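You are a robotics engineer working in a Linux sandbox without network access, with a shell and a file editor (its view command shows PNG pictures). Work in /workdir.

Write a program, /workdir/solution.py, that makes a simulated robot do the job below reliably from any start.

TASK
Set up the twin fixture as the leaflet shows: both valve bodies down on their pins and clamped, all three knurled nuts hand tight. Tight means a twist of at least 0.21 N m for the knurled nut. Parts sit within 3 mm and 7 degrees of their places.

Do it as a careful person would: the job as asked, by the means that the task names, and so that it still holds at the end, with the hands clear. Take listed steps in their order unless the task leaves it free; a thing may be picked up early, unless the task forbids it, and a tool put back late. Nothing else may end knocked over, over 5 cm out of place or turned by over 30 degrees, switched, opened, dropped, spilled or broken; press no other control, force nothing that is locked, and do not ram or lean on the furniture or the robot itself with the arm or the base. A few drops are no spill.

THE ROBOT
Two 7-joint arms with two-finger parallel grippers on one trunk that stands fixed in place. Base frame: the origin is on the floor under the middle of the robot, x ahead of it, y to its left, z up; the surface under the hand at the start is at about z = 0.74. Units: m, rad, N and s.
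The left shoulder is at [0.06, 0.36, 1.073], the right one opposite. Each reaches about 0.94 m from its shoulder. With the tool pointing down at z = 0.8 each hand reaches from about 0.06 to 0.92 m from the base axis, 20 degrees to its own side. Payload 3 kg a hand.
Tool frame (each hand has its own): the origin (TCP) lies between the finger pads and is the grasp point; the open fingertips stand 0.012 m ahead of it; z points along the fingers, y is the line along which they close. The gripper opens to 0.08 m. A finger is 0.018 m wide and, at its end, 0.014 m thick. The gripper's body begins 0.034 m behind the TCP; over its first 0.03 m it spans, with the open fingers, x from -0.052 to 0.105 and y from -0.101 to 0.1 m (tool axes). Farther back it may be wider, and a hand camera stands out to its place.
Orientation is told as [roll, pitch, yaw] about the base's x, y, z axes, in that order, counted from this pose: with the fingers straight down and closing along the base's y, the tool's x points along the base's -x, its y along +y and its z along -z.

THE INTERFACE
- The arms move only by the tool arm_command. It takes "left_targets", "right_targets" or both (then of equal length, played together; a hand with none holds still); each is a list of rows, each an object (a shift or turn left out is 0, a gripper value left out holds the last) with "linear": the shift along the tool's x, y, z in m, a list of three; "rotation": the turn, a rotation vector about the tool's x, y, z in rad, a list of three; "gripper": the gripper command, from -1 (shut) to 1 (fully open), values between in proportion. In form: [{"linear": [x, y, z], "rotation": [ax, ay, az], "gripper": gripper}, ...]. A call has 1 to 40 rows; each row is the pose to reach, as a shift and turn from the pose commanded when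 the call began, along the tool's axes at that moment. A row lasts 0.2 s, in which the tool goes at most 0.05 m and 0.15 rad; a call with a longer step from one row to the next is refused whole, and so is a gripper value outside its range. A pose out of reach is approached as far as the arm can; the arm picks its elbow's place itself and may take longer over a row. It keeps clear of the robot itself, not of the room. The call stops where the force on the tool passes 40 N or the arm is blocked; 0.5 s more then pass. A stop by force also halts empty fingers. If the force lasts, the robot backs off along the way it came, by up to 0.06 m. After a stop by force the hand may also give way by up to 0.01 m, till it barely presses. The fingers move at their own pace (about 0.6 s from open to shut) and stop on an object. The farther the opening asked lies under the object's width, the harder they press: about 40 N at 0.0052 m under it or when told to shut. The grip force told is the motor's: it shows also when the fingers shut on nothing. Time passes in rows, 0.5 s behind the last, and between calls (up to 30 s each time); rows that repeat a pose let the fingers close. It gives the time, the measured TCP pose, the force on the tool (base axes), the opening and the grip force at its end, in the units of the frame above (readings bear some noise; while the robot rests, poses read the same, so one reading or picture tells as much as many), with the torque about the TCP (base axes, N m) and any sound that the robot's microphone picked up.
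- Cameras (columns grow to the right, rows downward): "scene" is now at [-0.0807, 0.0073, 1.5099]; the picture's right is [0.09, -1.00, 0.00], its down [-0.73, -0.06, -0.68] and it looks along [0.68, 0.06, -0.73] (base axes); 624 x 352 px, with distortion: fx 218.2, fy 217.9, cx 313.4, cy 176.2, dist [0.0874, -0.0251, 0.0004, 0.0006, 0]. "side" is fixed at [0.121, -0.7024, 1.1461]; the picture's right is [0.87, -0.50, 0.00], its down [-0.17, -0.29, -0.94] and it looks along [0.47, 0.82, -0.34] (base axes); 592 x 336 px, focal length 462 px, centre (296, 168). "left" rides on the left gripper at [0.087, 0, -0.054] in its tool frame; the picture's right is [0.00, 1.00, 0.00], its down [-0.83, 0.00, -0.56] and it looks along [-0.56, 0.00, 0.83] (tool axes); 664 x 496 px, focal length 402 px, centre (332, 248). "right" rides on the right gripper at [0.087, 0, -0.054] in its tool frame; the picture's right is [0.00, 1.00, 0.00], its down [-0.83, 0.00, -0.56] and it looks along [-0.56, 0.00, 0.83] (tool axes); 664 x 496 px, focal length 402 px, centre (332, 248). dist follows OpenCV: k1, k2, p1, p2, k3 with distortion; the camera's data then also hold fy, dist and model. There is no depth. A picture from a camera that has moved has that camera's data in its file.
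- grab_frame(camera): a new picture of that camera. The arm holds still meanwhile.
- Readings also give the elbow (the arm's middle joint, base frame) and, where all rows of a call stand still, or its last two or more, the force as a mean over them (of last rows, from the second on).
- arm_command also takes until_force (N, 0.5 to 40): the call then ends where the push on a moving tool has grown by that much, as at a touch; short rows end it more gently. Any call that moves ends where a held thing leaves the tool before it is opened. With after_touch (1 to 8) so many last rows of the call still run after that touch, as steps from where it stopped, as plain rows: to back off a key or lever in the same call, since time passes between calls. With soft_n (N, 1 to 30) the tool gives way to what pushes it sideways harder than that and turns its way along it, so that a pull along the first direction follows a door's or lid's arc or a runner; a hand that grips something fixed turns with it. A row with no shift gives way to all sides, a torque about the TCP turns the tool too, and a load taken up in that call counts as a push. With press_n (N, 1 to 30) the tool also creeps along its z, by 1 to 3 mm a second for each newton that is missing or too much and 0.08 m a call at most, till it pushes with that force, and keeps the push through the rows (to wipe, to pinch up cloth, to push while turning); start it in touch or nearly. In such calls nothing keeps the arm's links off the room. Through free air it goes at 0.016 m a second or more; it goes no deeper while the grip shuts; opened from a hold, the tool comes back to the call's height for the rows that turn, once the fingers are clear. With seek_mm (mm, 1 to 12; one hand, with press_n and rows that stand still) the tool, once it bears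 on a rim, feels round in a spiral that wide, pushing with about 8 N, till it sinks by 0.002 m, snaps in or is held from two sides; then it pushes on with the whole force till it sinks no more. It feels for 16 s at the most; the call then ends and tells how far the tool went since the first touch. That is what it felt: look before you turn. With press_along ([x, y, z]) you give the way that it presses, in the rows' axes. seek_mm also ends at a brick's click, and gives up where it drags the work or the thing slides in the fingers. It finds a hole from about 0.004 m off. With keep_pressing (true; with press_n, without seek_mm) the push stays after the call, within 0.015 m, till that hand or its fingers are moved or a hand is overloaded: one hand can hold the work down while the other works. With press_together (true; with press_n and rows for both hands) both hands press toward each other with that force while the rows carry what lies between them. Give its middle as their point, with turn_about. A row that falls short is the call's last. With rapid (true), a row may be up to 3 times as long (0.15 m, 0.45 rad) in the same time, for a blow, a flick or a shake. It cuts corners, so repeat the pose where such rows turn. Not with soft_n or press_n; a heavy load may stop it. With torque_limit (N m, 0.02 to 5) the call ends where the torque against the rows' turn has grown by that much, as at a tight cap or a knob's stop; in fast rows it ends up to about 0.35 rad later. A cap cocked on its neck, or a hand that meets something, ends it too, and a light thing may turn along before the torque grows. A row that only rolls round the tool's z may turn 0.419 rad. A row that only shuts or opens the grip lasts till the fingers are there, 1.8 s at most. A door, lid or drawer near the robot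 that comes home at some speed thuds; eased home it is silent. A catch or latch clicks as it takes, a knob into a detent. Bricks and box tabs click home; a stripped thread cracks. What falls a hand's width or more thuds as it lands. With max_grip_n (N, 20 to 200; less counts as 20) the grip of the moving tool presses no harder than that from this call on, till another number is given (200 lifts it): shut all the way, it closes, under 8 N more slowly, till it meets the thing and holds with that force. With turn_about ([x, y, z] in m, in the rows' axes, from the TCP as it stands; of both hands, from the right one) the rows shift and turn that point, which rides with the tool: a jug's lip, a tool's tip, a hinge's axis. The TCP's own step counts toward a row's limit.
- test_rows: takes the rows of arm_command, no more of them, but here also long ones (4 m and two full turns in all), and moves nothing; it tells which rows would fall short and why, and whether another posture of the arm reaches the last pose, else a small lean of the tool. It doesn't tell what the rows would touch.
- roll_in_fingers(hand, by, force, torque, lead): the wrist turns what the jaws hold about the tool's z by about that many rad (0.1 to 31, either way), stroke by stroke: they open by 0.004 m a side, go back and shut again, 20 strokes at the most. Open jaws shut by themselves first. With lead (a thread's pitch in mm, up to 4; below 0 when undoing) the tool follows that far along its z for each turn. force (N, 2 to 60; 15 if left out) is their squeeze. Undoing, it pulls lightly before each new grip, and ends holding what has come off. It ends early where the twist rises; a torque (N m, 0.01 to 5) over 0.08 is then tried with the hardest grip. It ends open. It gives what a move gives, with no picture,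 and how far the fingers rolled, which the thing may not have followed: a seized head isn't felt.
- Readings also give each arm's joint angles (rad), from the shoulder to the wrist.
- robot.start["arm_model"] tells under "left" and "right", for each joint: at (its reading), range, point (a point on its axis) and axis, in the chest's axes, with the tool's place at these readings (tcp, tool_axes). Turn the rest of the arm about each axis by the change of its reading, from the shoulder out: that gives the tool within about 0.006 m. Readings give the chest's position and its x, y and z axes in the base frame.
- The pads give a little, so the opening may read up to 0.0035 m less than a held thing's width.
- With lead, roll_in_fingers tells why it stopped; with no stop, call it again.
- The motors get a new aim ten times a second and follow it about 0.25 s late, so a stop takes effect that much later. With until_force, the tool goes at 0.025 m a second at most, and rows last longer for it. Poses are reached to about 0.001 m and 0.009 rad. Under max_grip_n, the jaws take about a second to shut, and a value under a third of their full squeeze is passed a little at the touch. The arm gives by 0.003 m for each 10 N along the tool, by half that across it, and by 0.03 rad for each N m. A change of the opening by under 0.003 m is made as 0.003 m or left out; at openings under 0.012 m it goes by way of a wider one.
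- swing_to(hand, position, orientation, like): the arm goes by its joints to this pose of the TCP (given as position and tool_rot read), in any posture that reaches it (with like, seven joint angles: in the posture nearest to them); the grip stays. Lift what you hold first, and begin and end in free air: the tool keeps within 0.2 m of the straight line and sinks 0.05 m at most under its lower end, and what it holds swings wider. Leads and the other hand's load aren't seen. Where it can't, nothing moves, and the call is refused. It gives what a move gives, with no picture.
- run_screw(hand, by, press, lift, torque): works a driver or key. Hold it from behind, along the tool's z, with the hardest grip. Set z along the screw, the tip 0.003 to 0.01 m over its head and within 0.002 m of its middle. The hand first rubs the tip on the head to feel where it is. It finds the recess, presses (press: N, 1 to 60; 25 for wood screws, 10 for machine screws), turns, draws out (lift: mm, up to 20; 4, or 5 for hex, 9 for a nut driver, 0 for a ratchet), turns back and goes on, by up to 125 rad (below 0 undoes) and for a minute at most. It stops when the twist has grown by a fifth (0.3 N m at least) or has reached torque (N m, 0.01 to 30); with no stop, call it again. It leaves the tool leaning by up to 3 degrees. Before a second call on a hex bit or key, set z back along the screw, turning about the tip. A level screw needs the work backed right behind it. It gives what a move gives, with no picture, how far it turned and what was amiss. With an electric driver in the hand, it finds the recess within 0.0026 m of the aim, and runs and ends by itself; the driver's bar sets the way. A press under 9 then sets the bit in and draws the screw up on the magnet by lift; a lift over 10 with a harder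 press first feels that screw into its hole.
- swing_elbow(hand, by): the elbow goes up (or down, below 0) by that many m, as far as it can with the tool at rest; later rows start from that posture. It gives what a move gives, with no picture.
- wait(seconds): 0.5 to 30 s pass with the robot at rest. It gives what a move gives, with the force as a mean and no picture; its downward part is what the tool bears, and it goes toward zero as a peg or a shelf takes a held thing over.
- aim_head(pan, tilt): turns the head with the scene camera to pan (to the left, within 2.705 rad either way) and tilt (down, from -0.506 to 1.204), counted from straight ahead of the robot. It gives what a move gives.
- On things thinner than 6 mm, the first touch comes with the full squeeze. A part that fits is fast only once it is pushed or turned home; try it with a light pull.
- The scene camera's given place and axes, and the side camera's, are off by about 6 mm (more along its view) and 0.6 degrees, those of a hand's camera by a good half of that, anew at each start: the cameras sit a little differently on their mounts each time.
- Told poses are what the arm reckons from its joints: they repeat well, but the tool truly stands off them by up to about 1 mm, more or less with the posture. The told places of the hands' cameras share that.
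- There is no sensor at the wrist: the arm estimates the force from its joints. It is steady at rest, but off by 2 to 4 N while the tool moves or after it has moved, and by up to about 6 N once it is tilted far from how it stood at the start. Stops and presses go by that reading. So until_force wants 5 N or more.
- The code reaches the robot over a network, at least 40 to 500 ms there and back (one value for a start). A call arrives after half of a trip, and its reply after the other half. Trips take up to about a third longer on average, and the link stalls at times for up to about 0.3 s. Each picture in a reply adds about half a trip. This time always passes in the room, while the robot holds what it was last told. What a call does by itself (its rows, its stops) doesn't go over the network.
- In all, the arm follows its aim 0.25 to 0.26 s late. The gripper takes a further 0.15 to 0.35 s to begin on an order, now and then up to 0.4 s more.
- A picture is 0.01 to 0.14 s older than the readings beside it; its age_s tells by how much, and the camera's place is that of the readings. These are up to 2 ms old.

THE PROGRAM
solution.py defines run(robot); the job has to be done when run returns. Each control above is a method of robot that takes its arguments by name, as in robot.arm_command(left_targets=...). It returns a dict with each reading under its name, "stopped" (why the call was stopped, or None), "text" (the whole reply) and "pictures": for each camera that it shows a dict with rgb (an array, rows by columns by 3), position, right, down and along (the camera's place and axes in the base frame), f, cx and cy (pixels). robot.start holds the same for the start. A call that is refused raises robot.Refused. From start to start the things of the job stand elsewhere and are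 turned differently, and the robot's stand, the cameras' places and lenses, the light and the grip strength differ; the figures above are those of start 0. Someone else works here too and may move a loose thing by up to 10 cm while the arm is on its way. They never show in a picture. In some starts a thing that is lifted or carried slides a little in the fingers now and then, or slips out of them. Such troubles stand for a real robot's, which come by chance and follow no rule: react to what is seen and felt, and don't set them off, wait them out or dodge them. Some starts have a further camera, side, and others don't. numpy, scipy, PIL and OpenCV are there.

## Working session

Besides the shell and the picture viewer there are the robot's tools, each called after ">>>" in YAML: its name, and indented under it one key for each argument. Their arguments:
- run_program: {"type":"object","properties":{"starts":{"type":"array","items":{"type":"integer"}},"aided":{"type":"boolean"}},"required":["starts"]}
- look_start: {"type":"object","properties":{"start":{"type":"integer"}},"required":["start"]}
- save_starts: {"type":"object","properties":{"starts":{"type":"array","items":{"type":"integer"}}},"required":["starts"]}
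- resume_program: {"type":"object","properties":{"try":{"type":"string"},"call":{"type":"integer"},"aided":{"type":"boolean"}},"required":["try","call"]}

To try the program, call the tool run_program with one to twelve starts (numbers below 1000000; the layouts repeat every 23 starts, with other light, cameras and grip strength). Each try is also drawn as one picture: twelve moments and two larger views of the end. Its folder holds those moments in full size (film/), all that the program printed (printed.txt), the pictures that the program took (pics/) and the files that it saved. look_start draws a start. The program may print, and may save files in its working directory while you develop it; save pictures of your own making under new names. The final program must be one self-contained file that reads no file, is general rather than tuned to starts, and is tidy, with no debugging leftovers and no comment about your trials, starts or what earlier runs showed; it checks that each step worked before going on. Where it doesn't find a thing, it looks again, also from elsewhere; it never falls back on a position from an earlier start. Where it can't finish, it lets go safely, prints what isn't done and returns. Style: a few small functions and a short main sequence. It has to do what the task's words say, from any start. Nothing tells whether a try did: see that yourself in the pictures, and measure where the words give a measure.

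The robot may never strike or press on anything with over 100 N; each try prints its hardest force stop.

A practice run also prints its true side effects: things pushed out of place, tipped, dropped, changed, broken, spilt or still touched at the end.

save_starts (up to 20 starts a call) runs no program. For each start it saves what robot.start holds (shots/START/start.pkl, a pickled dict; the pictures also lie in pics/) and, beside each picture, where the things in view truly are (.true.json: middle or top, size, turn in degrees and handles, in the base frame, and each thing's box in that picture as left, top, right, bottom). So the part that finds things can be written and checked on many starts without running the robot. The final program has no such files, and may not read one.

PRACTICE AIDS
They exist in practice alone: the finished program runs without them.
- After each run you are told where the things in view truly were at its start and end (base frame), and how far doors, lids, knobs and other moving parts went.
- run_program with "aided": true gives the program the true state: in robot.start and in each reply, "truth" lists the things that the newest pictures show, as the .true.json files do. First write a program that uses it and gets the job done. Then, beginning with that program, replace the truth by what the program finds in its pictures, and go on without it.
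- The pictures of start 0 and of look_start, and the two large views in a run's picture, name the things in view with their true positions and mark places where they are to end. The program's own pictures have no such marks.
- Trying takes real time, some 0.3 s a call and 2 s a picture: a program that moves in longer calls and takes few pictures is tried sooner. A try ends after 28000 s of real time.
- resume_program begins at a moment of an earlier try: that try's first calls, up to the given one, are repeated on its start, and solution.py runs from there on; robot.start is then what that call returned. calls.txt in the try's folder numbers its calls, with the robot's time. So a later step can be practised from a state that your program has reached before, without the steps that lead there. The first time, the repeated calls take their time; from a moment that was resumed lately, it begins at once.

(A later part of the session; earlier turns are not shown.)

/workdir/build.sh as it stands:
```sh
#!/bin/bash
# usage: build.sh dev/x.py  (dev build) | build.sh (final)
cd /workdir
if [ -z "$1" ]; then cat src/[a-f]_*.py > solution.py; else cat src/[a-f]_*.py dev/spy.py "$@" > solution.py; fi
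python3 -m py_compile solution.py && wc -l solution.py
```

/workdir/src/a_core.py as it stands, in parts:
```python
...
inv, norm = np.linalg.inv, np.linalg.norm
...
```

```bash
cd /workdir && grep -n -E "twist|roll|nut" runs/019_start111/log.txt | cut -c1-700; ls runs/019_start111; tail -5 runs/019_start111/calls.txt; grep -n "roll_in" runs/019_start111/calls.txt | cut -c1-200
```

```text
93:#259 t574 knurled nut right c0.0 w30 (0.707,-0.181,0.018) y31 p-0 st0.593 w-0.5 -> (0.690,-0.004,0.093) y75 p-0 st0.636 w0.0
97:#268 t659    roll [689.9  -4.4 827.4] 18.5 7 None
98:#269 t720    roll [689.9  -4.3 823.5] 15.708 6 None
99:#270 t745    roll [689.5  -4.5 823. ] 2.356 3 the twist at the wrist rose to the torque asked for
101:#274 t747 knurled nut right c0.4 w30 (0.630,-0.177,0.018) y59 p-0 st0.522 w-0.1 -> (0.690,0.100,0.093) y75 p-0 st0.693 w-0.1
105:#283 t830    roll [690.   99.7 827.3] 18.326 7 None
106:#284 t892    roll [690.3  99.5 824.8] 15.533 6 None
107:#285 t920    roll [690.   99.8 824.4] 2.391 3 the twist at the wrist rose to the torque asked for
109:#290 t929 knurled nut left c0.1 w30 (0.577,0.038,0.018) y-31 p-0 st0.532 w0.8 -> (0.690,0.204,0.093) y-60 p-0 st0.562 w-0.0
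113:#299 t1014    roll [690.1 203.9 831.3] 18.85 7 None
114:#300 t1076    roll [690.1 203.9 829.6] 15.533 6 None
115:#301 t1101    roll [689.8 203.4 828.9] 1.937 3 the twist at the wrist rose to the torque asked for
117:#396 t1184    twist 0.39 8 -1 3 -4 -1 10 5 7 |26| 39 33 16 19 20 16 9 -6 10 2 4 -1 20 37 37 37 35 18 15 12 |0| -1 5 -1 1 6 3 -1 2 |26| 32 32 20 20 22 11 8 3 -4 -4 2 -4 23 33 42 31 26 26 16 14 |0| -1 -10 -3 -11 -11 0 -1 -8 |26| 35 25 24 14 8 11 15 9 7 7 9 0 22 41 43 39 23 9 8 11 |0|
119:#491 t1268    twist 0.30 6 3 -2 -3 6 1 7 6 |26| 26 33 35 35 32 32 33 26 20 6 2 3 4 11 5 -7 1 19 26 36 |0| 3 6 3 8 3 3 -10 -7 |26| 9 9 5 3 -9 7 1 27 19 28 26 25 11 12 9 6 -4 -9 -8 15 |0| -3 3 3 0 -1 0 -3 -1 |26| 11 14 6 5 1 -9 13 24 24 31 23 26 22 17 17 18 15 4 0 -6 |0|
121:#586 t1351    twist 0.25 3 7 6 0 -2 -5 -6 -3 |26| -2 -7 13 19 24 16 27 36 20 13 9 11 8 6 12 7 4 -4 -10 -4 |0| 11 10 7 -6 -5 -3 3 3 |26| 12 8 14 16 -4 -5 -19 6 24 20 15 16 11 13 9 3 12 4 3 4 |0| 6 3 4 6 5 -11 -10 7 |26| 25 15 12 10 2 1 -3 -3 23 36 32 18 17 23 18 22 13 10 8 5 |0|
122:#587 t1365    roll [689.5 203.4 824.8] 0.524 2 the twist at the wrist rose to the torque asked for
123:#681 t1446    twist 0.35 1 7 7 2 2 3 -4 -1 |26| 23 16 12 9 9 7 -2 1 -4 17 30 40 33 24 28 23 12 16 12 14 |0| 2 -5 -2 2 7 3 4 -7 |26| 25 25 20 24 19 7 6 6 0 0 4 31 35 33 35 43 29 28 24 19 |0| 0 1 6 2 2 4 1 -3 |26| 42 24 18 16 16 6 12 10 9 6 -8 -8 24 30 28 28 29 28 11 14 |0|
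125:Done: all parts are seated and the nuts are tight.
calls.txt
film
film.png
log.txt
pics
printed.txt
solution.py
state_0035.b64
state_0047.b64
state_0058.b64
state_0070.b64
state_0082.b64
state_0094.b64
state_0106.b64
state_0121.b64
state_0133.b64
state_0145.b64
state_0157.b64
state_0169.b64
state_0182.b64
state_0193.b64
state_0207.b64
state_0220.b64
state_0233.b64
state_0244.b64
state_0257.b64
state_0273.b64
state_0288.b64
texts.txt
681 1446.4 s arm_command
682 1447.4 s arm_command
683 1448.6 s arm_command
684 1448.7 s grab_frame
685 1454.0 s arm_command
268:268 658.8 s roll_in_fingers
269:269 719.9 s roll_in_fingers
270:270 744.9 s roll_in_fingers
283:283 830.1 s roll_in_fingers
284:284 891.5 s roll_in_fingers
285:285 919.5 s roll_in_fingers
299:299 1014.3 s roll_in_fingers
300:300 1076.1 s roll_in_fingers
301:301 1101.0 s roll_in_fingers
587:587 1365.3 s roll_in_fingers
```

```bash
cd /workdir && grep -n -E "^#(29[89]|30[0-9]|31[0-9]|32[0-2]) " -A1 runs/019_start111/texts.txt | cut -c1-420 | head -80; for s in runs/019_*; do echo $s $(grep -m1 twist $s/log.txt | grep -o '|[0-9]*|' | head -1); done
```

```text
4710:#298 arm_command {'left_targets': 10, 'until_force': 8}
4711-clock: 950.8
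--
4732:#299 roll_in_fingers {'hand': 'left', 'by': 31, 'torque': 0.22, 'lead': 1.25}
4733-clock: 1014.3
--
4757:#300 roll_in_fingers {'hand': 'left', 'by': 31, 'torque': 0.22, 'lead': 1.25}
4758-clock: 1076.1
--
4782:#301 roll_in_fingers {'hand': 'left', 'by': 31, 'torque': 0.22, 'lead': 1.25}
4783-clock: 1101.0
--
4808:#302 arm_command {'left_targets': 1, 'max_grip_n': 40}
4809-clock: 1102.0
--
4832:#303 arm_command {'left_targets': 4}
4833-clock: 1103.4
--
4854:#304 grab_frame {'camera': 'left'}
4855-taken
4856:#305 arm_command {'left_targets': 12}
4857-clock: 1107.2
--
4878:#306 arm_command {'left_targets': 7, 'until_force': 8}
4879-clock: 1109.2
--
4900:#307 arm_command {'left_targets': 1}
4901-clock: 1110.0
--
4922:#308 arm_command {'left_targets': 1}
4923-clock: 1110.8
--
4944:#309 arm_command {'left_targets': 1}
4945-clock: 1111.6
--
4966:#310 arm_command {'left_targets': 1}
4967-clock: 1112.3
--
4988:#311 arm_command {'left_targets': 1}
4989-clock: 1113.1
--
5010:#312 arm_command {'left_targets': 1}
5011-clock: 1113.9
--
5032:#313 arm_command {'left_targets': 1}
5033-clock: 1114.7
--
5054:#314 arm_command {'left_targets': 1}
5055-clock: 1115.5
--
5076:#315 arm_command {'left_targets': 1, 'max_grip_n': 40}
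5077-clock: 1117.1
--
5100:#316 arm_command {'left_targets': 1}
5101-clock: 1117.9
--
5122:#317 arm_command {'left_targets': 1}
5123-clock: 1118.7
--
5144:#318 arm_command {'left_targets': 1}
5145-clock: 1119.5
--
5166:#319 arm_command {'left_targets': 1}
5167-clock: 1120.2
--
5188:#320 arm_command {'left_targets': 1}
5189-clock: 1121.0
--
5210:#321 arm_command {'left_targets': 1}
5211-clock: 1121.8
--
5232:#322 arm_command {'left_targets': 1}
5233-clock: 1122.6
runs/019_start100
runs/019_start101
runs/019_start102
runs/019_start103
runs/019_start104
runs/019_start105
runs/019_start106
runs/019_start107
runs/019_start108
runs/019_start109
runs/019_start110
runs/019_start111
```

```bash
cd /workdir && cat > dev/tw.py <<'EOF'

def run(robot):
    import numpy as np
    name = 'left'
    def cmd(rot=0.0, lin=(0, 0, 0), g=None, n=1, **kw):
        row = {'linear': list(lin), 'rotation': [0, 0, rot]}
        if g is not None: row['gripper'] = g
        return robot.arm_command(**{name + '_targets': [row] * n}, **kw)
    real_print(robot.start['left_position'], robot.start['right_position'], robot.start['left_width'], robot.start['right_width'])
    name = 'left' if robot.start['left_position'][2] < robot.start['right_position'][2] else 'right'
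    opened = 2 * 0.040 / 0.08 - 1
    for label, dz, dx, cap in (('base200', 0, 0, 200), ('z-2', -0.002, 0, 200), ('z+2', 0.002, 0, 200), ('z+4', 0.004, 0, 200), ('x+4', 0, 0.004, 200), ('base40', 0, 0, 40)):
        cmd(lin=(dx, 0, dz))
        idle = [cmd(-0.1)[name + '_wrist_torque'][2] for _ in range(8)]
        o = cmd(g=-1, max_grip_n=cap)
        o = cmd(g=-1, n=3)
        felt = [cmd(0.025)[name + '_wrist_torque'][2] for _ in range(32)] if not dx else []
        real_print(label, o[name + '_finger_force'], o[name + '_width'], 'idle', np.round(np.array(idle) * 100), '\n   ', np.round(np.array(felt) * 100))
        cmd(g=opened)
        if dx: cmd(0.8 / 3); cmd(0.8 / 3); cmd(0.8 / 3)
        cmd(lin=(-dx, 0, -dz))
EOF
./build.sh dev/tw.py
```

```text
1459 solution.py
```

>>> resume_program:
  try: "019_start111"
  call: 306

```text
start 111: the program ran to its end; ended at 1305 s after 241 calls; force stops 0; side effects: none; picture: runs/020_start111/film.png
truly, at the start (base frame, m): locating pin middle [0.593, 0.448, 0.757], turned -179.0 degrees; locating pin middle [0.467, 0.422, 0.757], turned 79.0 degrees; locating pin middle [0.629, 0.491, 0.757], turned 107.0 degrees; locating pin middle [0.784, 0.052, 0.757], turned -15.0 degrees; heel post middle [0.819, 0.346, 0.764], turned -113.0 degrees; valve body middle [0.534, 0.151, 0.75], turned 162.0 degrees; strap clamp middle [0.784, -0.078, 0.746], turned -133.0 degrees; heel post middle [0.673, 0.59, 0.764], turned -83.0 degrees; valve body middle [0.577, 0.253, 0.75], turned 21.0 degrees; strap clamp middle [0.526, -0.258, 0.746], turned -8.0 degrees; bridge clamp middle [0.518, 0.053, 0.748], turned 63.0 degrees; thick washer middle [0.788, -0.183, 0.763], turned -80.0 degrees; thick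 washer middle [0.798, -0.242, 0.763], turned -80.0 degrees; thick washer middle [0.809, -0.301, 0.763], turned -80.0 degrees; knurled nut middle [0.577, 0.038, 0.749], turned -19.0 degrees; knurled nut middle [0.63, -0.175, 0.749], turned -162.0 degrees
truly, at the end (base frame, m): locating pin middle [0.69, 0.072, 0.765], turned 137.0 degrees; locating pin middle [0.69, 0.172, 0.765], turned 43.0 degrees; locating pin middle [0.69, 0.128, 0.765], turned 31.0 degrees; locating pin middle [0.69, 0.028, 0.765], turned -1.0 degrees; heel post middle [0.69, -0.034, 0.772], turned -85.0 degrees; valve body middle [0.69, 0.049, 0.78], turned 90.0 degrees; strap clamp middle [0.69, 0.21, 0.796], turned -90.0 degrees; heel post middle [0.69, 0.234, 0.772], turned -129.0 degrees; valve body middle [0.69, 0.15, 0.78], turned -90.0 degrees; strap clamp middle [0.69, -0.012, 0.796], turned 90.0 degrees; bridge clamp middle [0.69, 0.099, 0.793], turned 90.0 degrees; thick washer middle [0.689, 0.204, 0.804], turned -33.0 degrees; thick washer middle [0.69, 0.1, 0.804], turned -39.0 degrees; thick washer middle [0.69, -0.005, 0.804], turned -36.0 degrees; knurled nut middle [0.69, 0.204, 0.816], turned 1.0 degrees; knurled nut middle [0.69, 0.1, 0.816], turned -93.0 degrees
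[0.691, -0.0044, 0.8241] [0.35, -0.5804, 1.0789] 0.0416 0.0798
base200 25.9 0.0292 idle [ 0.  2. -7. -3. 12. -1.  7.  6.] 
    [ 32.  13.  21.  29.  17.   0.  17.  13.  13.  16.  11.   2. -15. -10.   6.  30.  34.  36.  42.  36.  31.  29.  27.  33.  15.  23.  13.   6.  13.  16.   9.   9.]
z-2 26.2 0.0292 idle [-4. -8. -2.  3.  0. -6. -1.  5.] 
    [ 24.  29.  15.  14.  12.  -7.   4.  -3.   1.   4.   2.  -8. -15. -19.  11.  17.  41.  40.  35.  27.  34.  29.  26.  21.  17.  15.   4.   6.   4.   1.   7.  -8.]
z+2 25.3 0.0292 idle [ 0. -5. -3. -1.  7.  4.  4. -3.] 
    [ 22.  11.  15.  19.  23.  13.  12.   6.   5.  -2.   3.   1.  -5. -17.  -6.  14.  31.  24.  18.  25.  23.   9.   2.  13.  12.  10.   6.   1.  -7. -10.  -2.  -4.]
z+4 26.0 0.0292 idle [ 4.  3.  1. -6.  2. -1.  7.  0.] 
    [21. 20.  7. 10. 12. 15. 10. 10.  9.  6.  3.  2. -9. -3.  1. 10. 32. 36. 15. 26. 18. 12. 13. 20. 17. 19. 20. 11. 10. 10.  5. -6.]
x+4 26.1 0.0292 idle [ 6. -5. -6.  1.  0.  0. -5. -5.] 
    []
base40 26.8 0.0292 idle [ -5. -16.  -3. -11.  -6.  -4.  -1.   1.] 
    [ 24.   6.  18.  15.   1.   4.  10.   0.   7.   6.   5.   4. -12. -10. -21.   8.  24.  29.  28.  34.  27.  16.  13.  13.   7.  11.  15.   3.  -5.   0.  15.  13.]
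```

```bash
cd /workdir && grep -E "^#(39[5-9]|40[0-4]|49[0-9]) " runs/019_start111/texts.txt | cut -c1-200; cat > dev/tw.py <<'EOF'

def run(robot):
    import numpy as np
    def cmd(rot=0.0, lin=(0, 0, 0), g=None, n=1, **kw):
        row = {'linear': list(lin), 'rotation': [0, 0, rot]}
        if g is not None: row['gripper'] = g
        return robot.arm_command(**{name + '_targets': [row] * n}, **kw)
    name = 'left' if robot.start['left_position'][2] < robot.start['right_position'][2] else 'right'
    P = np.array(robot.start[name + '_position'])
    def nut():
        T = [t for t in robot.grab_frame(camera=name)['truth'] if 'nut' in t['name'] and norm(np.array(t['centre'])[:2] - P[:2]) < 0.02]
        return T[0] if T else None
    real_print(P, nut())
    opened = 2 * 0.040 / 0.08 - 1
    for k in range(2):
        idle = [cmd(-0.1)[name + '_wrist_torque'][2] for _ in range(8)]
        o = cmd(g=-1, max_grip_n=40)
        out = []
        for _ in range(28):
            t = cmd(0.03)[name + '_wrist_torque'][2]
            n = nut()
            out.append(f'{t * 100:.0f}/{n and n["yaw"]}')
        real_print(o[name + '_finger_force'], o[name + '_width'], 'idle', np.round(np.array(idle) * 100), '\n   ', ' '.join(out))
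        cmd(g=opened)
        real_print('open', nut())
EOF
./build.sh dev/tw.py
```

```text
#395 arm_command {'left_targets': 1}
#396 arm_command {'left_targets': 1, 'max_grip_n': 40}
#397 arm_command {'left_targets': 1, 'max_grip_n': 40}
#398 arm_command {'left_targets': 3}
#399 grab_frame {'camera': 'left'}
#400 arm_command {'left_targets': 8}
#401 arm_command {'left_targets': 7, 'until_force': 8}
#402 arm_command {'left_targets': 1}
#403 arm_command {'left_targets': 1}
#404 arm_command {'left_targets': 1}
#490 arm_command {'left_targets': 1}
#491 arm_command {'left_targets': 1, 'max_grip_n': 40}
#492 arm_command {'left_targets': 1, 'max_grip_n': 40}
#493 arm_command {'left_targets': 3}
#494 grab_frame {'camera': 'left'}
#495 arm_command {'left_targets': 9}
#496 arm_command {'left_targets': 7, 'until_force': 8}
#497 arm_command {'left_targets': 1}
#498 arm_command {'left_targets': 1}
#499 arm_command {'left_targets': 1}
1463 solution.py
```

>>> resume_program:
  try: "019_start111"
  call: 401
  aided: true

```text
start 111: the program ran to its end; ended at 1261 s after 135 calls; force stops 0; side effects: none; picture: runs/021_start111/film.png
truly, at the start (base frame, m): locating pin middle [0.593, 0.448, 0.757], turned -179.0 degrees; locating pin middle [0.467, 0.422, 0.757], turned 79.0 degrees; locating pin middle [0.629, 0.491, 0.757], turned 107.0 degrees; locating pin middle [0.784, 0.052, 0.757], turned -15.0 degrees; heel post middle [0.819, 0.346, 0.764], turned -113.0 degrees; valve body middle [0.534, 0.151, 0.75], turned 162.0 degrees; strap clamp middle [0.784, -0.078, 0.746], turned -133.0 degrees; heel post middle [0.673, 0.59, 0.764], turned -83.0 degrees; valve body middle [0.577, 0.253, 0.75], turned 21.0 degrees; strap clamp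 middle [0.526, -0.258, 0.746], turned -8.0 degrees; bridge clamp middle [0.518, 0.053, 0.748], turned 63.0 degrees; thick washer middle [0.788, -0.183, 0.763], turned -80.0 degrees; thick washer middle [0.798, -0.242, 0.763], turned -80.0 degrees; thick washer middle [0.809, -0.301, 0.763], turned -80.0 degrees; knurled nut middle [0.577, 0.038, 0.749], turned -19.0 degrees; knurled nut middle [0.63, -0.175, 0.749], turned -162.0 degrees
truly, at the end (base frame, m): locating pin middle [0.69, 0.172, 0.765], turned 43.0 degrees; locating pin middle [0.69, 0.128, 0.765], turned 31.0 degrees; heel post middle [0.69, -0.034, 0.772], turned -84.0 degrees; valve body middle [0.69, 0.049, 0.78], turned 90.0 degrees; strap clamp middle [0.69, 0.21, 0.796], turned -90.0 degrees; heel post middle [0.69, 0.234, 0.772], turned -129.0 degrees; valve body middle [0.69, 0.15, 0.78], turned -91.0 degrees; strap clamp middle [0.69, -0.012, 0.796], turned 90.0 degrees; bridge clamp middle [0.69, 0.099, 0.793], turned 90.0 degrees; thick washer middle [0.689, 0.1, 0.804], turned -39.0 degrees; knurled nut middle [0.69, 0.204, 0.816], turned 1.0 degrees; knurled nut middle [0.69, 0.1, 0.816], turned -120.0 degrees; knurled nut middle [0.69, -0.004, 0.816], turned -6.0 degrees; leaflet middle [0.981, 0.047, 0.873], turned -84.0 degrees; pin stand middle [0.73, 0.415, 0.749], turned -90.0 degrees; peg board middle [0.798, -0.242, 0.753], turned -80.0 degrees
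[0.7 0.1 0.8] {'name': 'knurled nut', 'centre': [0.69, 0.1, 0.816], 'size': [0.03, 0.03, 0.019], 'yaw': -93.0, 'tilt': 0, 'foot_top_z': [0.807, 0.826]}
25.6 0.0294 idle [ 4.  6. -3. -7.  7.  1.  5.  6.] 
    23/-93.0 23/-94.0 15/-94.0 10/-94.0 7/-94.0 11/-94.0 7/-94.0 3/-94.0 -12/-94.0 -19/-94.0 10/-94.0 28/-94.0 17/-96.0 19/-97.0 27/-99.0 16/-100.0 23/-102.0 20/-104.0 28/-105.0 26/-107.0 31/-109.0 29/-110.0 33/-111.0 40/-113.0 45/-115.0 35/-115.0 40/-115.0 28/-115.0
open {'name': 'knurled nut', 'centre': [0.69, 0.1, 0.816], 'size': [0.03, 0.03, 0.019], 'yaw': -116.0, 'tilt': 0, 'foot_top_z': [0.807, 0.826]}
26.3 0.0292 idle [  6.  -1.  -5. -13. -14.  -3.   1.  -1.] 
    -4/-116.0 -5/-116.0 -5/-116.0 -3/-116.0 20/-116.0 33/-116.0 42/-117.0 32/-117.0 34/-117.0 30/-117.0 23/-118.0 19/-118.0 15/-118.0 8/-118.0 19/-118.0 18/-118.0 15/-118.0 19/-118.0 9/-118.0 7/-118.0 -3/-118.0 -11/-118.0 -10/-118.0 17/-118.0 17/-118.0 27/-119.0 23/-119.0 29/-120.0
open {'name': 'knurled nut', 'centre': [0.69, 0.1, 0.816], 'size': [0.03, 0.03, 0.019], 'yaw': -120.0, 'tilt': 0, 'foot_top_z': [0.807, 0.826]}
```

```bash
cd /workdir && cp -r src tmp/src_v8 && ./build.sh dev/full.py
```

```text
1439 solution.py
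```

>>> run_program:
  starts: [110,107,112,113,114,115,116,117,118,119,120,121]

```text
start 110: the program ran to its end; ended at 1355 s after 572 calls; force stops 0; side effects: none; picture: runs/022_start110/film.png
truly, at the start (base frame, m): locating pin middle [0.603, 0.443, 0.757], turned -7.0 degrees; locating pin middle [0.745, 0.345, 0.763], turned -128.0 degrees; locating pin middle [0.76, 0.097, 0.757], turned 118.0 degrees; locating pin middle [0.474, 0.174, 0.757], turned 106.0 degrees; heel post middle [0.861, 0.237, 0.764], turned -7.0 degrees; valve body middle [0.467, 0.085, 0.75], turned 82.0 degrees; strap clamp middle [0.549, -0.334, 0.746], turned -26.0 degrees; heel post middle [0.769, 0.432, 0.764], turned 111.0 degrees; valve body middle [0.747, -0.034, 0.75], turned -177.0 degrees; strap clamp middle [0.44, -0.373, 0.746], turned 96.0 degrees; bridge clamp middle [0.449, -0.232, 0.748], turned -84.0 degrees; thick washer middle [0.651, -0.263, 0.763], turned -70.0 degrees; thick washer middle [0.672, -0.319, 0.763], turned -70.0 degrees; thick washer middle [0.693, -0.375, 0.763], turned -70.0 degrees; knurled nut middle [0.573, -0.213, 0.749], turned -162.0 degrees; knurled nut middle [0.76, -0.122, 0.749], turned -81.0 degrees
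truly, at the end (base frame, m): locating pin middle [0.64, 0.028, 0.765], turned -51.0 degrees; locating pin middle [0.64, -0.028, 0.765], turned -144.0 degrees; locating pin middle [0.64, -0.072, 0.765], turned 56.0 degrees; locating pin middle [0.64, 0.072, 0.765], turned -152.0 degrees; heel post middle [0.64, 0.134, 0.772], turned -7.0 degrees; valve body middle [0.64, 0.05, 0.78], turned 90.0 degrees; strap clamp middle [0.641, 0.112, 0.796], turned -90.0 degrees; heel post middle [0.64, -0.134, 0.772], turned 36.0 degrees; valve body middle [0.64, -0.05, 0.78], turned 90.0 degrees; strap clamp middle [0.641, -0.111, 0.796], turned 90.0 degrees; bridge clamp middle [0.64, -0.001, 0.793], turned -90.0 degrees; thick washer middle [0.639, 0.104, 0.804], turned -39.0 degrees; thick washer middle [0.64, -0.001, 0.804], turned -25.0 degrees; thick washer middle [0.639, -0.104, 0.804], turned -45.0 degrees; knurled nut middle [0.64, -0.104, 0.816], turned -142.0 degrees; knurled nut middle [0.64, 0.0, 0.816], turned 4.0 degrees
Done: all parts are seated and the nuts are tight.

start 107: the program ran to its end; ended at 1377 s after 532 calls; force stops 0; side effects: none; picture: runs/022_start107/film.png
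truly, at the start (base frame, m): locating pin middle [0.675, 0.497, 0.757], turned 43.0 degrees; locating pin middle [0.415, 0.087, 0.757], turned -151.0 degrees; locating pin middle [0.406, 0.135, 0.757], turned -82.0 degrees; locating pin middle [0.713, 0.2, 0.757], turned -21.0 degrees; heel post middle [0.542, 0.228, 0.764], turned 175.0 degrees; valve body middle [0.759, 0.351, 0.75], turned 151.0 degrees; strap clamp middle [0.48, 0.073, 0.746], turned -65.0 degrees; heel post middle [0.451, 0.532, 0.764], turned 25.0 degrees; valve body middle [0.482, 0.363, 0.75], turned 36.0 degrees; strap clamp middle [0.423, -0.018, 0.746], turned -150.0 degrees; bridge clamp middle [0.667, -0.477, 0.748], turned -99.0 degrees; thick washer middle [0.721, -0.093, 0.763], turned -123.0 degrees; thick washer middle [0.688, -0.144, 0.763], turned -123.0 degrees; thick washer middle [0.656, -0.194, 0.763], turned -123.0 degrees; knurled nut middle [0.501, -0.175, 0.749], turned 29.0 degrees; knurled nut middle [0.741, -0.303, 0.749], turned -22.0 degrees
truly, at the end (base frame, m): locating pin middle [0.59, 0.078, 0.765], turned -1.0 degrees; locating pin middle [0.59, -0.022, 0.765], turned 178.0 degrees; locating pin middle [0.59, 0.122, 0.765], turned 154.0 degrees; locating pin middle [0.59, 0.022, 0.765], turned -52.0 degrees; heel post middle [0.59, -0.084, 0.772], turned -168.0 degrees; valve body middle [0.59, 0.0, 0.78], turned 89.0 degrees; strap clamp middle [0.59, 0.161, 0.796], turned -90.0 degrees; heel post middle [0.59, 0.184, 0.772], turned -36.0 degrees; valve body middle [0.591, 0.1, 0.78], turned -90.0 degrees; strap clamp middle [0.59, -0.061, 0.796], turned 91.0 degrees; bridge clamp middle [0.591, 0.051, 0.793], turned -90.0 degrees; thick washer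 middle [0.59, 0.154, 0.804], turned -78.0 degrees; thick washer middle [0.59, 0.049, 0.804], turned -63.0 degrees; thick washer middle [0.59, -0.055, 0.804], turned -91.0 degrees; knurled nut middle [0.59, 0.154, 0.816], turned 122.0 degrees; knurled nut middle [0.59, 0.05, 0.816], turned -16.0 degrees
Done: all parts are seated and the nuts are tight.

start 112: the program ran to its end; ended at 1328 s after 407 calls; force stops 0; side effects: none; picture: runs/022_start112/film.png
truly, at the start (base frame, m): locating pin middle [0.633, 0.442, 0.757], turned 80.0 degrees; locating pin middle [0.762, 0.063, 0.757], turned -53.0 degrees; locating pin middle [0.588, 0.344, 0.757], turned -29.0 degrees; locating pin middle [0.753, 0.186, 0.757], turned -129.0 degrees; heel post middle [0.53, 0.125, 0.764], turned 96.0 degrees; valve body middle [0.471, 0.208, 0.75], turned 135.0 degrees; strap clamp middle [0.521, -0.037, 0.746], turned 23.0 degrees; heel post middle [0.459, 0.285, 0.764], turned -32.0 degrees; valve body middle [0.459, 0.032, 0.75], turned -177.0 degrees; strap clamp middle [0.491, -0.306, 0.746], turned 32.0 degrees; bridge clamp middle [0.748, -0.033, 0.748], turned 39.0 degrees; thick washer middle [0.817, -0.245, 0.763], turned -105.0 degrees; thick washer middle [0.802, -0.303, 0.763], turned -105.0 degrees; thick washer middle [0.787, -0.362, 0.763], turned -105.0 degrees; knurled nut middle [0.63, -0.301, 0.749], turned 68.0 degrees; knurled nut middle [0.504, -0.39, 0.749], turned 161.0 degrees
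truly, at the end (base frame, m): locating pin middle [0.64, 0.072, 0.765], turned 64.0 degrees; locating pin middle [0.64, -0.072, 0.765], turned -113.0 degrees; locating pin middle [0.64, 0.028, 0.765], turned -60.0 degrees; locating pin middle [0.64, -0.028, 0.765], turned -159.0 degrees; heel post middle [0.64, -0.134, 0.772], turned 67.0 degrees; valve body middle [0.64, 0.05, 0.78], turned 90.0 degrees; strap clamp middle [0.641, 0.111, 0.796], turned -90.0 degrees; heel post middle [0.64, 0.134, 0.772], turned -45.0 degrees; valve body middle [0.64, -0.05, 0.78], turned -90.0 degrees; strap clamp middle [0.641, -0.111, 0.796], turned 90.0 degrees; bridge clamp middle [0.641, -0.001, 0.793], turned 90.0 degrees; thick washer middle [0.641, 0.104, 0.804], turned -14.0 degrees; thick washer middle [0.64, -0.001, 0.804], turned -59.0 degrees; thick washer middle [0.64, -0.104, 0.804], turned -60.0 degrees; knurled nut middle [0.64, 0.104, 0.816], turned 70.0 degrees; knurled nut middle [0.64, -0.104, 0.816], turned -128.0 degrees
Done: all parts are seated and the nuts are tight.

start 113: the program ran to its end; ended at 1322 s after 466 calls; force stops 0; side effects: none; picture: runs/022_start113/film.png
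truly, at the start (base frame, m): locating pin middle [0.835, -0.106, 0.757], turned -57.0 degrees; locating pin middle [0.613, 0.143, 0.757], turned -31.0 degrees; locating pin middle [0.584, -0.082, 0.757], turned -136.0 degrees; locating pin middle [0.868, 0.088, 0.757], turned -82.0 degrees; heel post middle [0.569, 0.407, 0.764], turned 138.0 degrees; valve body middle [0.624, 0.316, 0.75], turned -70.0 degrees; strap clamp middle [0.636, -0.382, 0.746], turned -91.0 degrees; heel post middle [0.703, 0.165, 0.764], turned 25.0 degrees; valve body middle [0.58, 0.005, 0.75], turned -151.0 degrees; strap clamp middle [0.606, -0.249, 0.746], turned -90.0 degrees; bridge clamp middle [0.785, -0.53, 0.748], turned -5.0 degrees; thick washer middle [0.84, -0.243, 0.763], turned -86.0 degrees; thick washer middle [0.845, -0.303, 0.763], turned -86.0 degrees; thick washer middle [0.849, -0.363, 0.763], turned -86.0 degrees; knurled nut middle [0.759, -0.272, 0.749], turned -24.0 degrees; knurled nut middle [0.594, -0.176, 0.749], turned -154.0 degrees
truly, at the end (base frame, m): locating pin middle [0.74, -0.122, 0.765], turned -171.0 degrees; locating pin middle [0.74, -0.022, 0.765], turned 13.0 degrees; locating pin middle [0.74, -0.078, 0.765], turned -136.0 degrees; locating pin middle [0.74, 0.022, 0.765], turned -126.0 degrees; heel post middle [0.74, 0.084, 0.772], turned 108.0 degrees; valve body middle [0.741, 0.001, 0.78], turned -90.0 degrees; strap clamp middle [0.741, -0.16, 0.796], turned 90.0 degrees; heel post middle [0.74, -0.184, 0.772], turned 60.0 degrees; valve body middle [0.74, -0.1, 0.78], turned -90.0 degrees; strap clamp middle [0.74, 0.062, 0.796], turned -89.0 degrees; bridge clamp middle [0.74, -0.049, 0.793], turned 90.0 degrees; thick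 washer middle [0.74, 0.054, 0.804], turned -58.0 degrees; thick washer middle [0.74, -0.05, 0.804], turned 1.0 degrees; thick washer middle [0.74, -0.154, 0.804], turned 0.0 degrees; knurled nut middle [0.74, -0.154, 0.816], turned 24.0 degrees; knurled nut middle [0.74, 0.054, 0.816], turned -79.0 degrees
Done: all parts are seated and the nuts are tight.

start 114: the program ran to its end; ended at 1250 s after 419 calls; force stops 0; side effects: none; picture: runs/022_start114/film.png
truly, at the start (base frame, m): locating pin middle [0.514, 0.217, 0.757], turned -10.0 degrees; locating pin middle [0.525, 0.167, 0.757], turned -65.0 degrees; locating pin middle [0.476, 0.374, 0.757], turned 19.0 degrees; locating pin middle [0.816, 0.256, 0.757], turned -163.0 degrees; heel post middle [0.527, 0.095, 0.764], turned -140.0 degrees; valve body middle [0.468, 0.296, 0.75], turned -124.0 degrees; strap clamp middle [0.53, -0.444, 0.746], turned -126.0 degrees; heel post middle [0.475, 0.0, 0.764], turned -65.0 degrees; valve body middle [0.465, 0.077, 0.75], turned -85.0 degrees; strap clamp middle [0.696, -0.463, 0.746], turned 79.0 degrees; bridge clamp middle [0.409, -0.294, 0.748], turned -127.0 degrees; thick washer middle [0.663, -0.254, 0.763], turned -90.0 degrees; thick washer middle [0.663, -0.314, 0.763], turned -90.0 degrees; thick washer middle [0.663, -0.374, 0.763], turned -90.0 degrees; knurled nut middle [0.595, -0.209, 0.749], turned -105.0 degrees; knurled nut middle [0.706, -0.089, 0.749], turned 83.0 degrees
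truly, at the end (base frame, m): locating pin middle [0.59, -0.028, 0.765], turned -26.0 degrees; locating pin middle [0.59, -0.072, 0.765], turned -91.0 degrees; locating pin middle [0.59, 0.072, 0.765], turned -29.0 degrees; locating pin middle [0.59, 0.028, 0.765], turned 165.0 degrees; heel post middle [0.59, -0.134, 0.772], turned -123.0 degrees; valve body middle [0.59, 0.05, 0.78], turned -90.0 degrees; strap clamp middle [0.591, 0.111, 0.796], turned -90.0 degrees; heel post middle [0.59, 0.134, 0.772], turned -113.0 degrees; valve body middle [0.59, -0.051, 0.78], turned -90.0 degrees; strap clamp middle [0.591, -0.11, 0.796], turned 91.0 degrees; bridge clamp middle [0.591, -0.001, 0.793], turned -90.0 degrees; thick washer middle [0.59, 0.103, 0.804], turned 1.0 degrees; thick washer middle [0.59, -0.001, 0.804], turned 0.0 degrees; thick washer middle [0.59, -0.104, 0.804], turned -59.0 degrees; knurled nut middle [0.59, -0.104, 0.816], turned -105.0 degrees; knurled nut middle [0.59, 0.104, 0.816], turned -91.0 degrees
Done: all parts are seated and the nuts are tight.

start 115: the program ran to its end; ended at 1308 s after 447 calls; force stops 0; side effects: none; picture: runs/022_start115/film.png
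truly, at the start (base frame, m): locating pin middle [0.449, 0.426, 0.757], turned -53.0 degrees; locating pin middle [0.574, 0.574, 0.757], turned -28.0 degrees; locating pin middle [0.435, -0.022, 0.757], turned 67.0 degrees; locating pin middle [0.49, 0.129, 0.757], turned 22.0 degrees; heel post middle [0.549, 0.28, 0.764], turned 95.0 degrees; valve body middle [0.522, 0.422, 0.75], turned 156.0 degrees; strap clamp middle [0.901, -0.158, 0.746], turned 54.0 degrees; heel post middle [0.704, 0.264, 0.764], turned 153.0 degrees; valve body middle [0.492, 0.203, 0.75], turned 110.0 degrees; strap clamp middle [0.498, -0.101, 0.746], turned -109.0 degrees; bridge clamp middle [0.827, -0.228, 0.748], turned -83.0 degrees; thick washer middle [0.695, -0.198, 0.763], turned -73.0 degrees; thick washer middle [0.712, -0.256, 0.763], turned -73.0 degrees; thick washer middle [0.729, -0.313, 0.763], turned -73.0 degrees; knurled nut middle [0.536, 0.087, 0.749], turned 170.0 degrees; knurled nut middle [0.483, -0.243, 0.749], turned 94.0 degrees
truly, at the end (base frame, m): locating pin middle [0.64, 0.128, 0.765], turned -99.0 degrees; locating pin middle [0.64, 0.172, 0.765], turned -60.0 degrees; locating pin middle [0.64, 0.028, 0.765], turned 81.0 degrees; locating pin middle [0.64, 0.072, 0.765], turned 6.0 degrees; heel post middle [0.64, 0.234, 0.772], turned 75.0 degrees; valve body middle [0.641, 0.15, 0.78], turned 90.0 degrees; strap clamp middle [0.64, -0.01, 0.796], turned 91.0 degrees; heel post middle [0.64, -0.034, 0.772], turned 92.0 degrees; valve body middle [0.64, 0.05, 0.78], turned 90.0 degrees; strap clamp middle [0.641, 0.211, 0.796], turned -90.0 degrees; bridge clamp middle [0.64, 0.1, 0.793], turned -90.0 degrees; thick washer middle [0.64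, 0.204, 0.804], turned -90.0 degrees; thick washer middle [0.64, 0.1, 0.804], turned -45.0 degrees; thick washer middle [0.639, -0.005, 0.804], turned -44.0 degrees; knurled nut middle [0.64, 0.204, 0.816], turned 174.0 degrees; knurled nut middle [0.64, -0.004, 0.816], turned 137.0 degrees
Done: all parts are seated and the nuts are tight.

start 116: the program ran to its end; ended at 1189 s after 378 calls; force stops 0; side effects: none; picture: runs/022_start116/film.png
truly, at the start (base frame, m): locating pin middle [0.499, 0.024, 0.757], turned -21.0 degrees; locating pin middle [0.648, 0.312, 0.757], turned 35.0 degrees; locating pin middle [0.829, 0.36, 0.757], turned 142.0 degrees; locating pin middle [0.716, 0.467, 0.757], turned -138.0 degrees; heel post middle [0.634, 0.234, 0.764], turned -127.0 degrees; valve body middle [0.562, 0.373, 0.75], turned 56.0 degrees; strap clamp middle [0.552, 0.048, 0.746], turned -71.0 degrees; heel post middle [0.837, -0.099, 0.764], turned 59.0 degrees; valve body middle [0.562, 0.229, 0.75], turned -108.0 degrees; strap clamp middle [0.627, -0.39, 0.746], turned -125.0 degrees; bridge clamp middle [0.826, -0.302, 0.748], turned -43.0 degrees; thick washer middle [0.744, -0.284, 0.763], turned -86.0 degrees; thick washer middle [0.748, -0.344, 0.763], turned -86.0 degrees; thick washer middle [0.752, -0.404, 0.763], turned -86.0 degrees; knurled nut middle [0.553, -0.035, 0.749], turned 78.0 degrees; knurled nut middle [0.591, -0.098, 0.749], turned -163.0 degrees
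truly, at the end (base frame, m): locating pin middle [0.69, -0.072, 0.765], turned -50.0 degrees; locating pin middle [0.69, -0.028, 0.765], turned 36.0 degrees; locating pin middle [0.69, 0.028, 0.765], turned 112.0 degrees; locating pin middle [0.69, 0.072, 0.765], turned -156.0 degrees; heel post middle [0.69, 0.134, 0.772], turned -140.0 degrees; valve body middle [0.69, 0.05, 0.78], turned 90.0 degrees; strap clamp middle [0.69, 0.111, 0.796], turned -90.0 degrees; heel post middle [0.69, -0.134, 0.772], turned 101.0 degrees; valve body middle [0.69, -0.051, 0.78], turned -90.0 degrees; strap clamp middle [0.69, -0.112, 0.796], turned 91.0 degrees; bridge clamp middle [0.69, -0.001, 0.793], turned -90.0 degrees; thick washer middle [0.69, 0.103, 0.804], turned -45.0 degrees; thick washer middle [0.69, -0.001, 0.804], turned -46.0 degrees; thick washer middle [0.69, -0.105, 0.804], turned -43.0 degrees; knurled nut middle [0.69, 0.104, 0.816], turned 98.0 degrees; knurled nut middle [0.69, 0.0, 0.816], turned -76.0 degrees
Done: all parts are seated and the nuts are tight.

start 117: the program ran to its end; ended at 1350 s after 517 calls; force stops 0; side effects: none; picture: runs/022_start117/film.png
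truly, at the start (base frame, m): locating pin middle [0.496, 0.006, 0.757], turned -99.0 degrees; locating pin middle [0.772, 0.211, 0.757], turned 153.0 degrees; locating pin middle [0.748, 0.284, 0.757], turned -75.0 degrees; locating pin middle [0.504, 0.077, 0.749], turned -90.0 degrees; heel post middle [0.542, 0.42, 0.764], turned -148.0 degrees; valve body middle [0.435, 0.144, 0.75], turned 123.0 degrees; strap clamp middle [0.625, -0.514, 0.746], turned 163.0 degrees; heel post middle [0.473, 0.379, 0.764], turned -138.0 degrees; valve body middle [0.431, -0.028, 0.75], turned 165.0 degrees; strap clamp middle [0.421, -0.557, 0.746], turned -37.0 degrees; bridge clamp middle [0.486, -0.273, 0.748], turned 82.0 degrees; thick washer middle [0.651, -0.296, 0.763], turned -83.0 degrees; thick washer middle [0.658, -0.355, 0.763], turned -83.0 degrees; thick washer middle [0.666, -0.415, 0.763], turned -83.0 degrees; knurled nut middle [0.424, -0.117, 0.749], turned -1.0 degrees; knurled nut middle [0.514, -0.432, 0.749], turned 84.0 degrees
truly, at the end (base frame, m): locating pin middle [0.59, -0.122, 0.765], turned -99.0 degrees; locating pin middle [0.59, -0.078, 0.765], turned 153.0 degrees; locating pin middle [0.59, -0.022, 0.765], turned -105.0 degrees; locating pin middle [0.59, 0.022, 0.765], turned 136.0 degrees; heel post middle [0.59, 0.084, 0.772], turned -178.0 degrees; valve body middle [0.59, 0.0, 0.78], turned 90.0 degrees; strap clamp middle [0.59, 0.061, 0.796], turned -89.0 degrees; heel post middle [0.59, -0.184, 0.772], turned 116.0 degrees; valve body middle [0.59, -0.101, 0.78], turned 90.0 degrees; strap clamp middle [0.59, -0.16, 0.796], turned 90.0 degrees; bridge clamp middle [0.591, -0.05, 0.793], turned 90.0 degrees; thick washer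 middle [0.59, 0.053, 0.804], turned -52.0 degrees; thick washer middle [0.59, -0.049, 0.804], turned -37.0 degrees; thick washer middle [0.59, -0.154, 0.804], turned -38.0 degrees; knurled nut middle [0.59, -0.05, 0.816], turned 12.0 degrees; knurled nut middle [0.59, -0.154, 0.816], turned 162.0 degrees
Done: all parts are seated and the nuts are tight.

start 118: the program ran to its end; ended at 1518 s after 559 calls; force stops 0; side effects: none; picture: runs/022_start118/film.png
truly, at the start (base frame, m): locating pin middle [0.51, 0.284, 0.749], turned 89.0 degrees; locating pin middle [0.432, 0.403, 0.757], turned -5.0 degrees; locating pin middle [0.771, 0.496, 0.757], turned -5.0 degrees; locating pin middle [0.432, 0.294, 0.757], turned 10.0 degrees; heel post middle [0.454, 0.235, 0.764], turned 6.0 degrees; valve body middle [0.445, 0.664, 0.75], turned -165.0 degrees; strap clamp middle [0.541, -0.038, 0.746], turned -33.0 degrees; heel post middle [0.542, 0.618, 0.764], turned 75.0 degrees; valve body middle [0.43, 0.153, 0.75], turned 166.0 degrees; strap clamp middle [0.426, 0.001, 0.746], turned -131.0 degrees; bridge clamp middle [0.51, -0.141, 0.748], turned -167.0 degrees; thick washer middle [0.783, -0.073, 0.763], turned -122.0 degrees; thick washer middle [0.751, -0.124, 0.763], turned -122.0 degrees; thick washer middle [0.72, -0.175, 0.763], turned -122.0 degrees; knurled nut middle [0.438, -0.268, 0.749], turned -90.0 degrees; knurled nut middle [0.735, -0.272, 0.749], turned 54.0 degrees
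truly, at the end (base frame, m): locating pin middle [0.59, 0.228, 0.765], turned 9.0 degrees; locating pin middle [0.59, 0.128, 0.765], turned -67.0 degrees; locating pin middle [0.59, 0.172, 0.765], turned 9.0 degrees; locating pin middle [0.59, 0.272, 0.765], turned 23.0 degrees; heel post middle [0.59, 0.066, 0.772], turned -9.0 degrees; valve body middle [0.59, 0.25, 0.78], turned 90.0 degrees; strap clamp middle [0.59, 0.089, 0.796], turned 90.0 degrees; heel post middle [0.59, 0.334, 0.772], turned 14.0 degrees; valve body middle [0.59, 0.15, 0.78], turned 90.0 degrees; strap clamp middle [0.59, 0.311, 0.796], turned -90.0 degrees; bridge clamp middle [0.591, 0.201, 0.793], turned -90.0 degrees; thick washer middle [0.59, 0.304, 0.804], turned -47.0 degrees; thick washer middle [0.59, 0.199, 0.804], turned -90.0 degrees; thick washer middle [0.59, 0.096, 0.804], turned -92.0 degrees; knurled nut middle [0.59, 0.2, 0.816], turned -6.0 degrees; knurled nut middle [0.59, 0.096, 0.816], turned 112.0 degrees
Done: all parts are seated and the nuts are tight.

start 119: the program ran to its end; ended at 1359 s after 525 calls; force stops 0; side effects: none; picture: runs/022_start119/film.png
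truly, at the start (base frame, m): locating pin middle [0.742, 0.143, 0.757], turned -89.0 degrees; locating pin middle [0.524, 0.281, 0.757], turned -127.0 degrees; locating pin middle [0.723, 0.112, 0.749], turned 92.0 degrees; locating pin middle [0.76, 0.038, 0.757], turned 23.0 degrees; heel post middle [0.522, 0.459, 0.764], turned 169.0 degrees; valve body middle [0.464, 0.416, 0.75], turned -100.0 degrees; strap clamp middle [0.798, -0.421, 0.746], turned 12.0 degrees; heel post middle [0.486, 0.08, 0.764], turned -157.0 degrees; valve body middle [0.505, 0.214, 0.75], turned 8.0 degrees; strap clamp middle [0.605, -0.256, 0.746], turned -170.0 degrees; bridge clamp middle [0.447, -0.416, 0.748], turned 95.0 degrees; thick washer middle [0.808, -0.199, 0.763], turned -104.0 degrees; thick washer middle [0.794, -0.258, 0.763], turned -104.0 degrees; thick washer middle [0.779, -0.316, 0.763], turned -104.0 degrees; knurled nut middle [0.667, -0.17, 0.749], turned 132.0 degrees; knurled nut middle [0.548, -0.325, 0.749], turned 71.0 degrees
truly, at the end (base frame, m): locating pin middle [0.64, 0.022, 0.765], turned -98.0 degrees; locating pin middle [0.64, 0.078, 0.765], turned -129.0 degrees; locating pin middle [0.64, 0.122, 0.765], turned 39.0 degrees; locating pin middle [0.64, -0.022, 0.765], turned 8.0 degrees; heel post middle [0.64, 0.184, 0.772], turned 112.0 degrees; valve body middle [0.64, 0.1, 0.78], turned -90.0 degrees; strap clamp middle [0.641, -0.061, 0.796], turned 90.0 degrees; heel post middle [0.64, -0.084, 0.772], turned -172.0 degrees; valve body middle [0.64, -0.001, 0.78], turned -90.0 degrees; strap clamp middle [0.641, 0.161, 0.796], turned -89.0 degrees; bridge clamp middle [0.64, 0.05, 0.793], turned 91.0 degrees; thick washer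 middle [0.64, 0.153, 0.804], turned -72.0 degrees; thick washer middle [0.64, 0.05, 0.804], turned -74.0 degrees; thick washer middle [0.64, -0.055, 0.804], turned 2.0 degrees; knurled nut middle [0.64, 0.05, 0.816], turned -176.0 degrees; knurled nut middle [0.64, -0.054, 0.816], turned 145.0 degrees
Done: all parts are seated and the nuts are tight.

start 120: the program ran to its end; ended at 1457 s after 465 calls; force stops 0; side effects: none; picture: runs/022_start120/film.png
truly, at the start (base frame, m): locating pin middle [0.573, 0.402, 0.757], turned -24.0 degrees; locating pin middle [0.443, 0.305, 0.757], turned -116.0 degrees; locating pin middle [0.852, 0.399, 0.757], turned 135.0 degrees; locating pin middle [0.486, 0.034, 0.757], turned 156.0 degrees; heel post middle [0.472, 0.264, 0.764], turned -78.0 degrees; valve body middle [0.488, 0.521, 0.75], turned -81.0 degrees; strap clamp middle [0.549, -0.435, 0.746], turned -175.0 degrees; heel post middle [0.483, 0.078, 0.764], turned -115.0 degrees; valve body middle [0.76, 0.526, 0.75], turned -132.0 degrees; strap clamp middle [0.54, -0.305, 0.746], turned 110.0 degrees; bridge clamp middle [0.532, 0.037, 0.748], turned -101.0 degrees; thick washer middle [0.784, -0.195, 0.763], turned -67.0 degrees; thick washer middle [0.808, -0.25, 0.763], turned -67.0 degrees; thick washer middle [0.832, -0.305, 0.763], turned -67.0 degrees; knurled nut middle [0.817, -0.389, 0.749], turned 164.0 degrees; knurled nut middle [0.518, -0.102, 0.749], turned -123.0 degrees
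truly, at the end (base frame, m): locating pin middle [0.64, 0.078, 0.765], turned -69.0 degrees; locating pin middle [0.64, 0.022, 0.765], turned -131.0 degrees; locating pin middle [0.64, 0.122, 0.765], turned 25.0 degrees; locating pin middle [0.64, -0.022, 0.765], turned -159.0 degrees; heel post middle [0.64, 0.184, 0.772], turned -93.0 degrees; valve body middle [0.64, -0.001, 0.78], turned -90.0 degrees; strap clamp middle [0.64, -0.061, 0.796], turned 90.0 degrees; heel post middle [0.64, -0.084, 0.772], turned -130.0 degrees; valve body middle [0.641, 0.1, 0.78], turned 90.0 degrees; strap clamp middle [0.64, 0.161, 0.796], turned -90.0 degrees; bridge clamp middle [0.64, 0.05, 0.793], turned -90.0 degrees; thick washer middle [0.641, 0.154, 0.804], turned -36.0 degrees; thick washer middle [0.64, 0.05, 0.804], turned -37.0 degrees; thick washer middle [0.639, -0.054, 0.804], turned -45.0 degrees; knurled nut middle [0.64, -0.054, 0.816], turned -138.0 degrees; knurled nut middle [0.64, 0.154, 0.816], turned -27.0 degrees
Done: all parts are seated and the nuts are tight.

start 121: the program ran to its end; ended at 1487 s after 604 calls; force stops 0; side effects: none; picture: runs/022_start121/film.png
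truly, at the start (base frame, m): locating pin middle [0.738, 0.326, 0.757], turned 26.0 degrees; locating pin middle [0.442, 0.107, 0.757], turned 13.0 degrees; locating pin middle [0.547, -0.017, 0.749], turned -89.0 degrees; locating pin middle [0.79, 0.208, 0.757], turned 87.0 degrees; heel post middle [0.536, 0.361, 0.748], turned -94.0 degrees; valve body middle [0.488, 0.251, 0.75], turned -85.0 degrees; strap clamp middle [0.498, -0.351, 0.746], turned 70.0 degrees; heel post middle [0.448, 0.439, 0.764], turned 17.0 degrees; valve body middle [0.751, 0.033, 0.75], turned 177.0 degrees; strap clamp middle [0.461, -0.073, 0.746], turned -118.0 degrees; bridge clamp middle [0.518, -0.144, 0.748], turned -167.0 degrees; thick washer middle [0.775, -0.29, 0.763], turned -106.0 degrees; thick washer middle [0.759, -0.347, 0.763], turned -106.0 degrees; thick washer middle [0.742, -0.405, 0.763], turned -106.0 degrees; knurled nut middle [0.664, -0.243, 0.749], turned 83.0 degrees; knurled nut middle [0.564, -0.262, 0.749], turned -136.0 degrees
truly, at the end (base frame, m): locating pin middle [0.64, 0.028, 0.765], turned 1.0 degrees; locating pin middle [0.64, -0.072, 0.765], turned 28.0 degrees; locating pin middle [0.64, 0.072, 0.765], turned -166.0 degrees; locating pin middle [0.64, -0.028, 0.765], turned 70.0 degrees; heel post middle [0.64, 0.134, 0.772], turned 12.0 degrees; valve body middle [0.641, 0.05, 0.78], turned -90.0 degrees; strap clamp middle [0.64, -0.11, 0.796], turned 90.0 degrees; heel post middle [0.64, -0.134, 0.772], turned -71.0 degrees; valve body middle [0.641, -0.051, 0.78], turned 90.0 degrees; strap clamp middle [0.641, 0.111, 0.796], turned -90.0 degrees; bridge clamp middle [0.64, -0.001, 0.793], turned -90.0 degrees; thick washer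 middle [0.64, 0.104, 0.804], turned -75.0 degrees; thick washer middle [0.641, -0.001, 0.804], turned -75.0 degrees; thick washer middle [0.64, -0.105, 0.804], turned -61.0 degrees; knurled nut middle [0.64, 0.104, 0.816], turned 178.0 degrees; knurled nut middle [0.64, -0.104, 0.816], turned -94.0 degrees
Done: all parts are seated and the nuts are tight.
```

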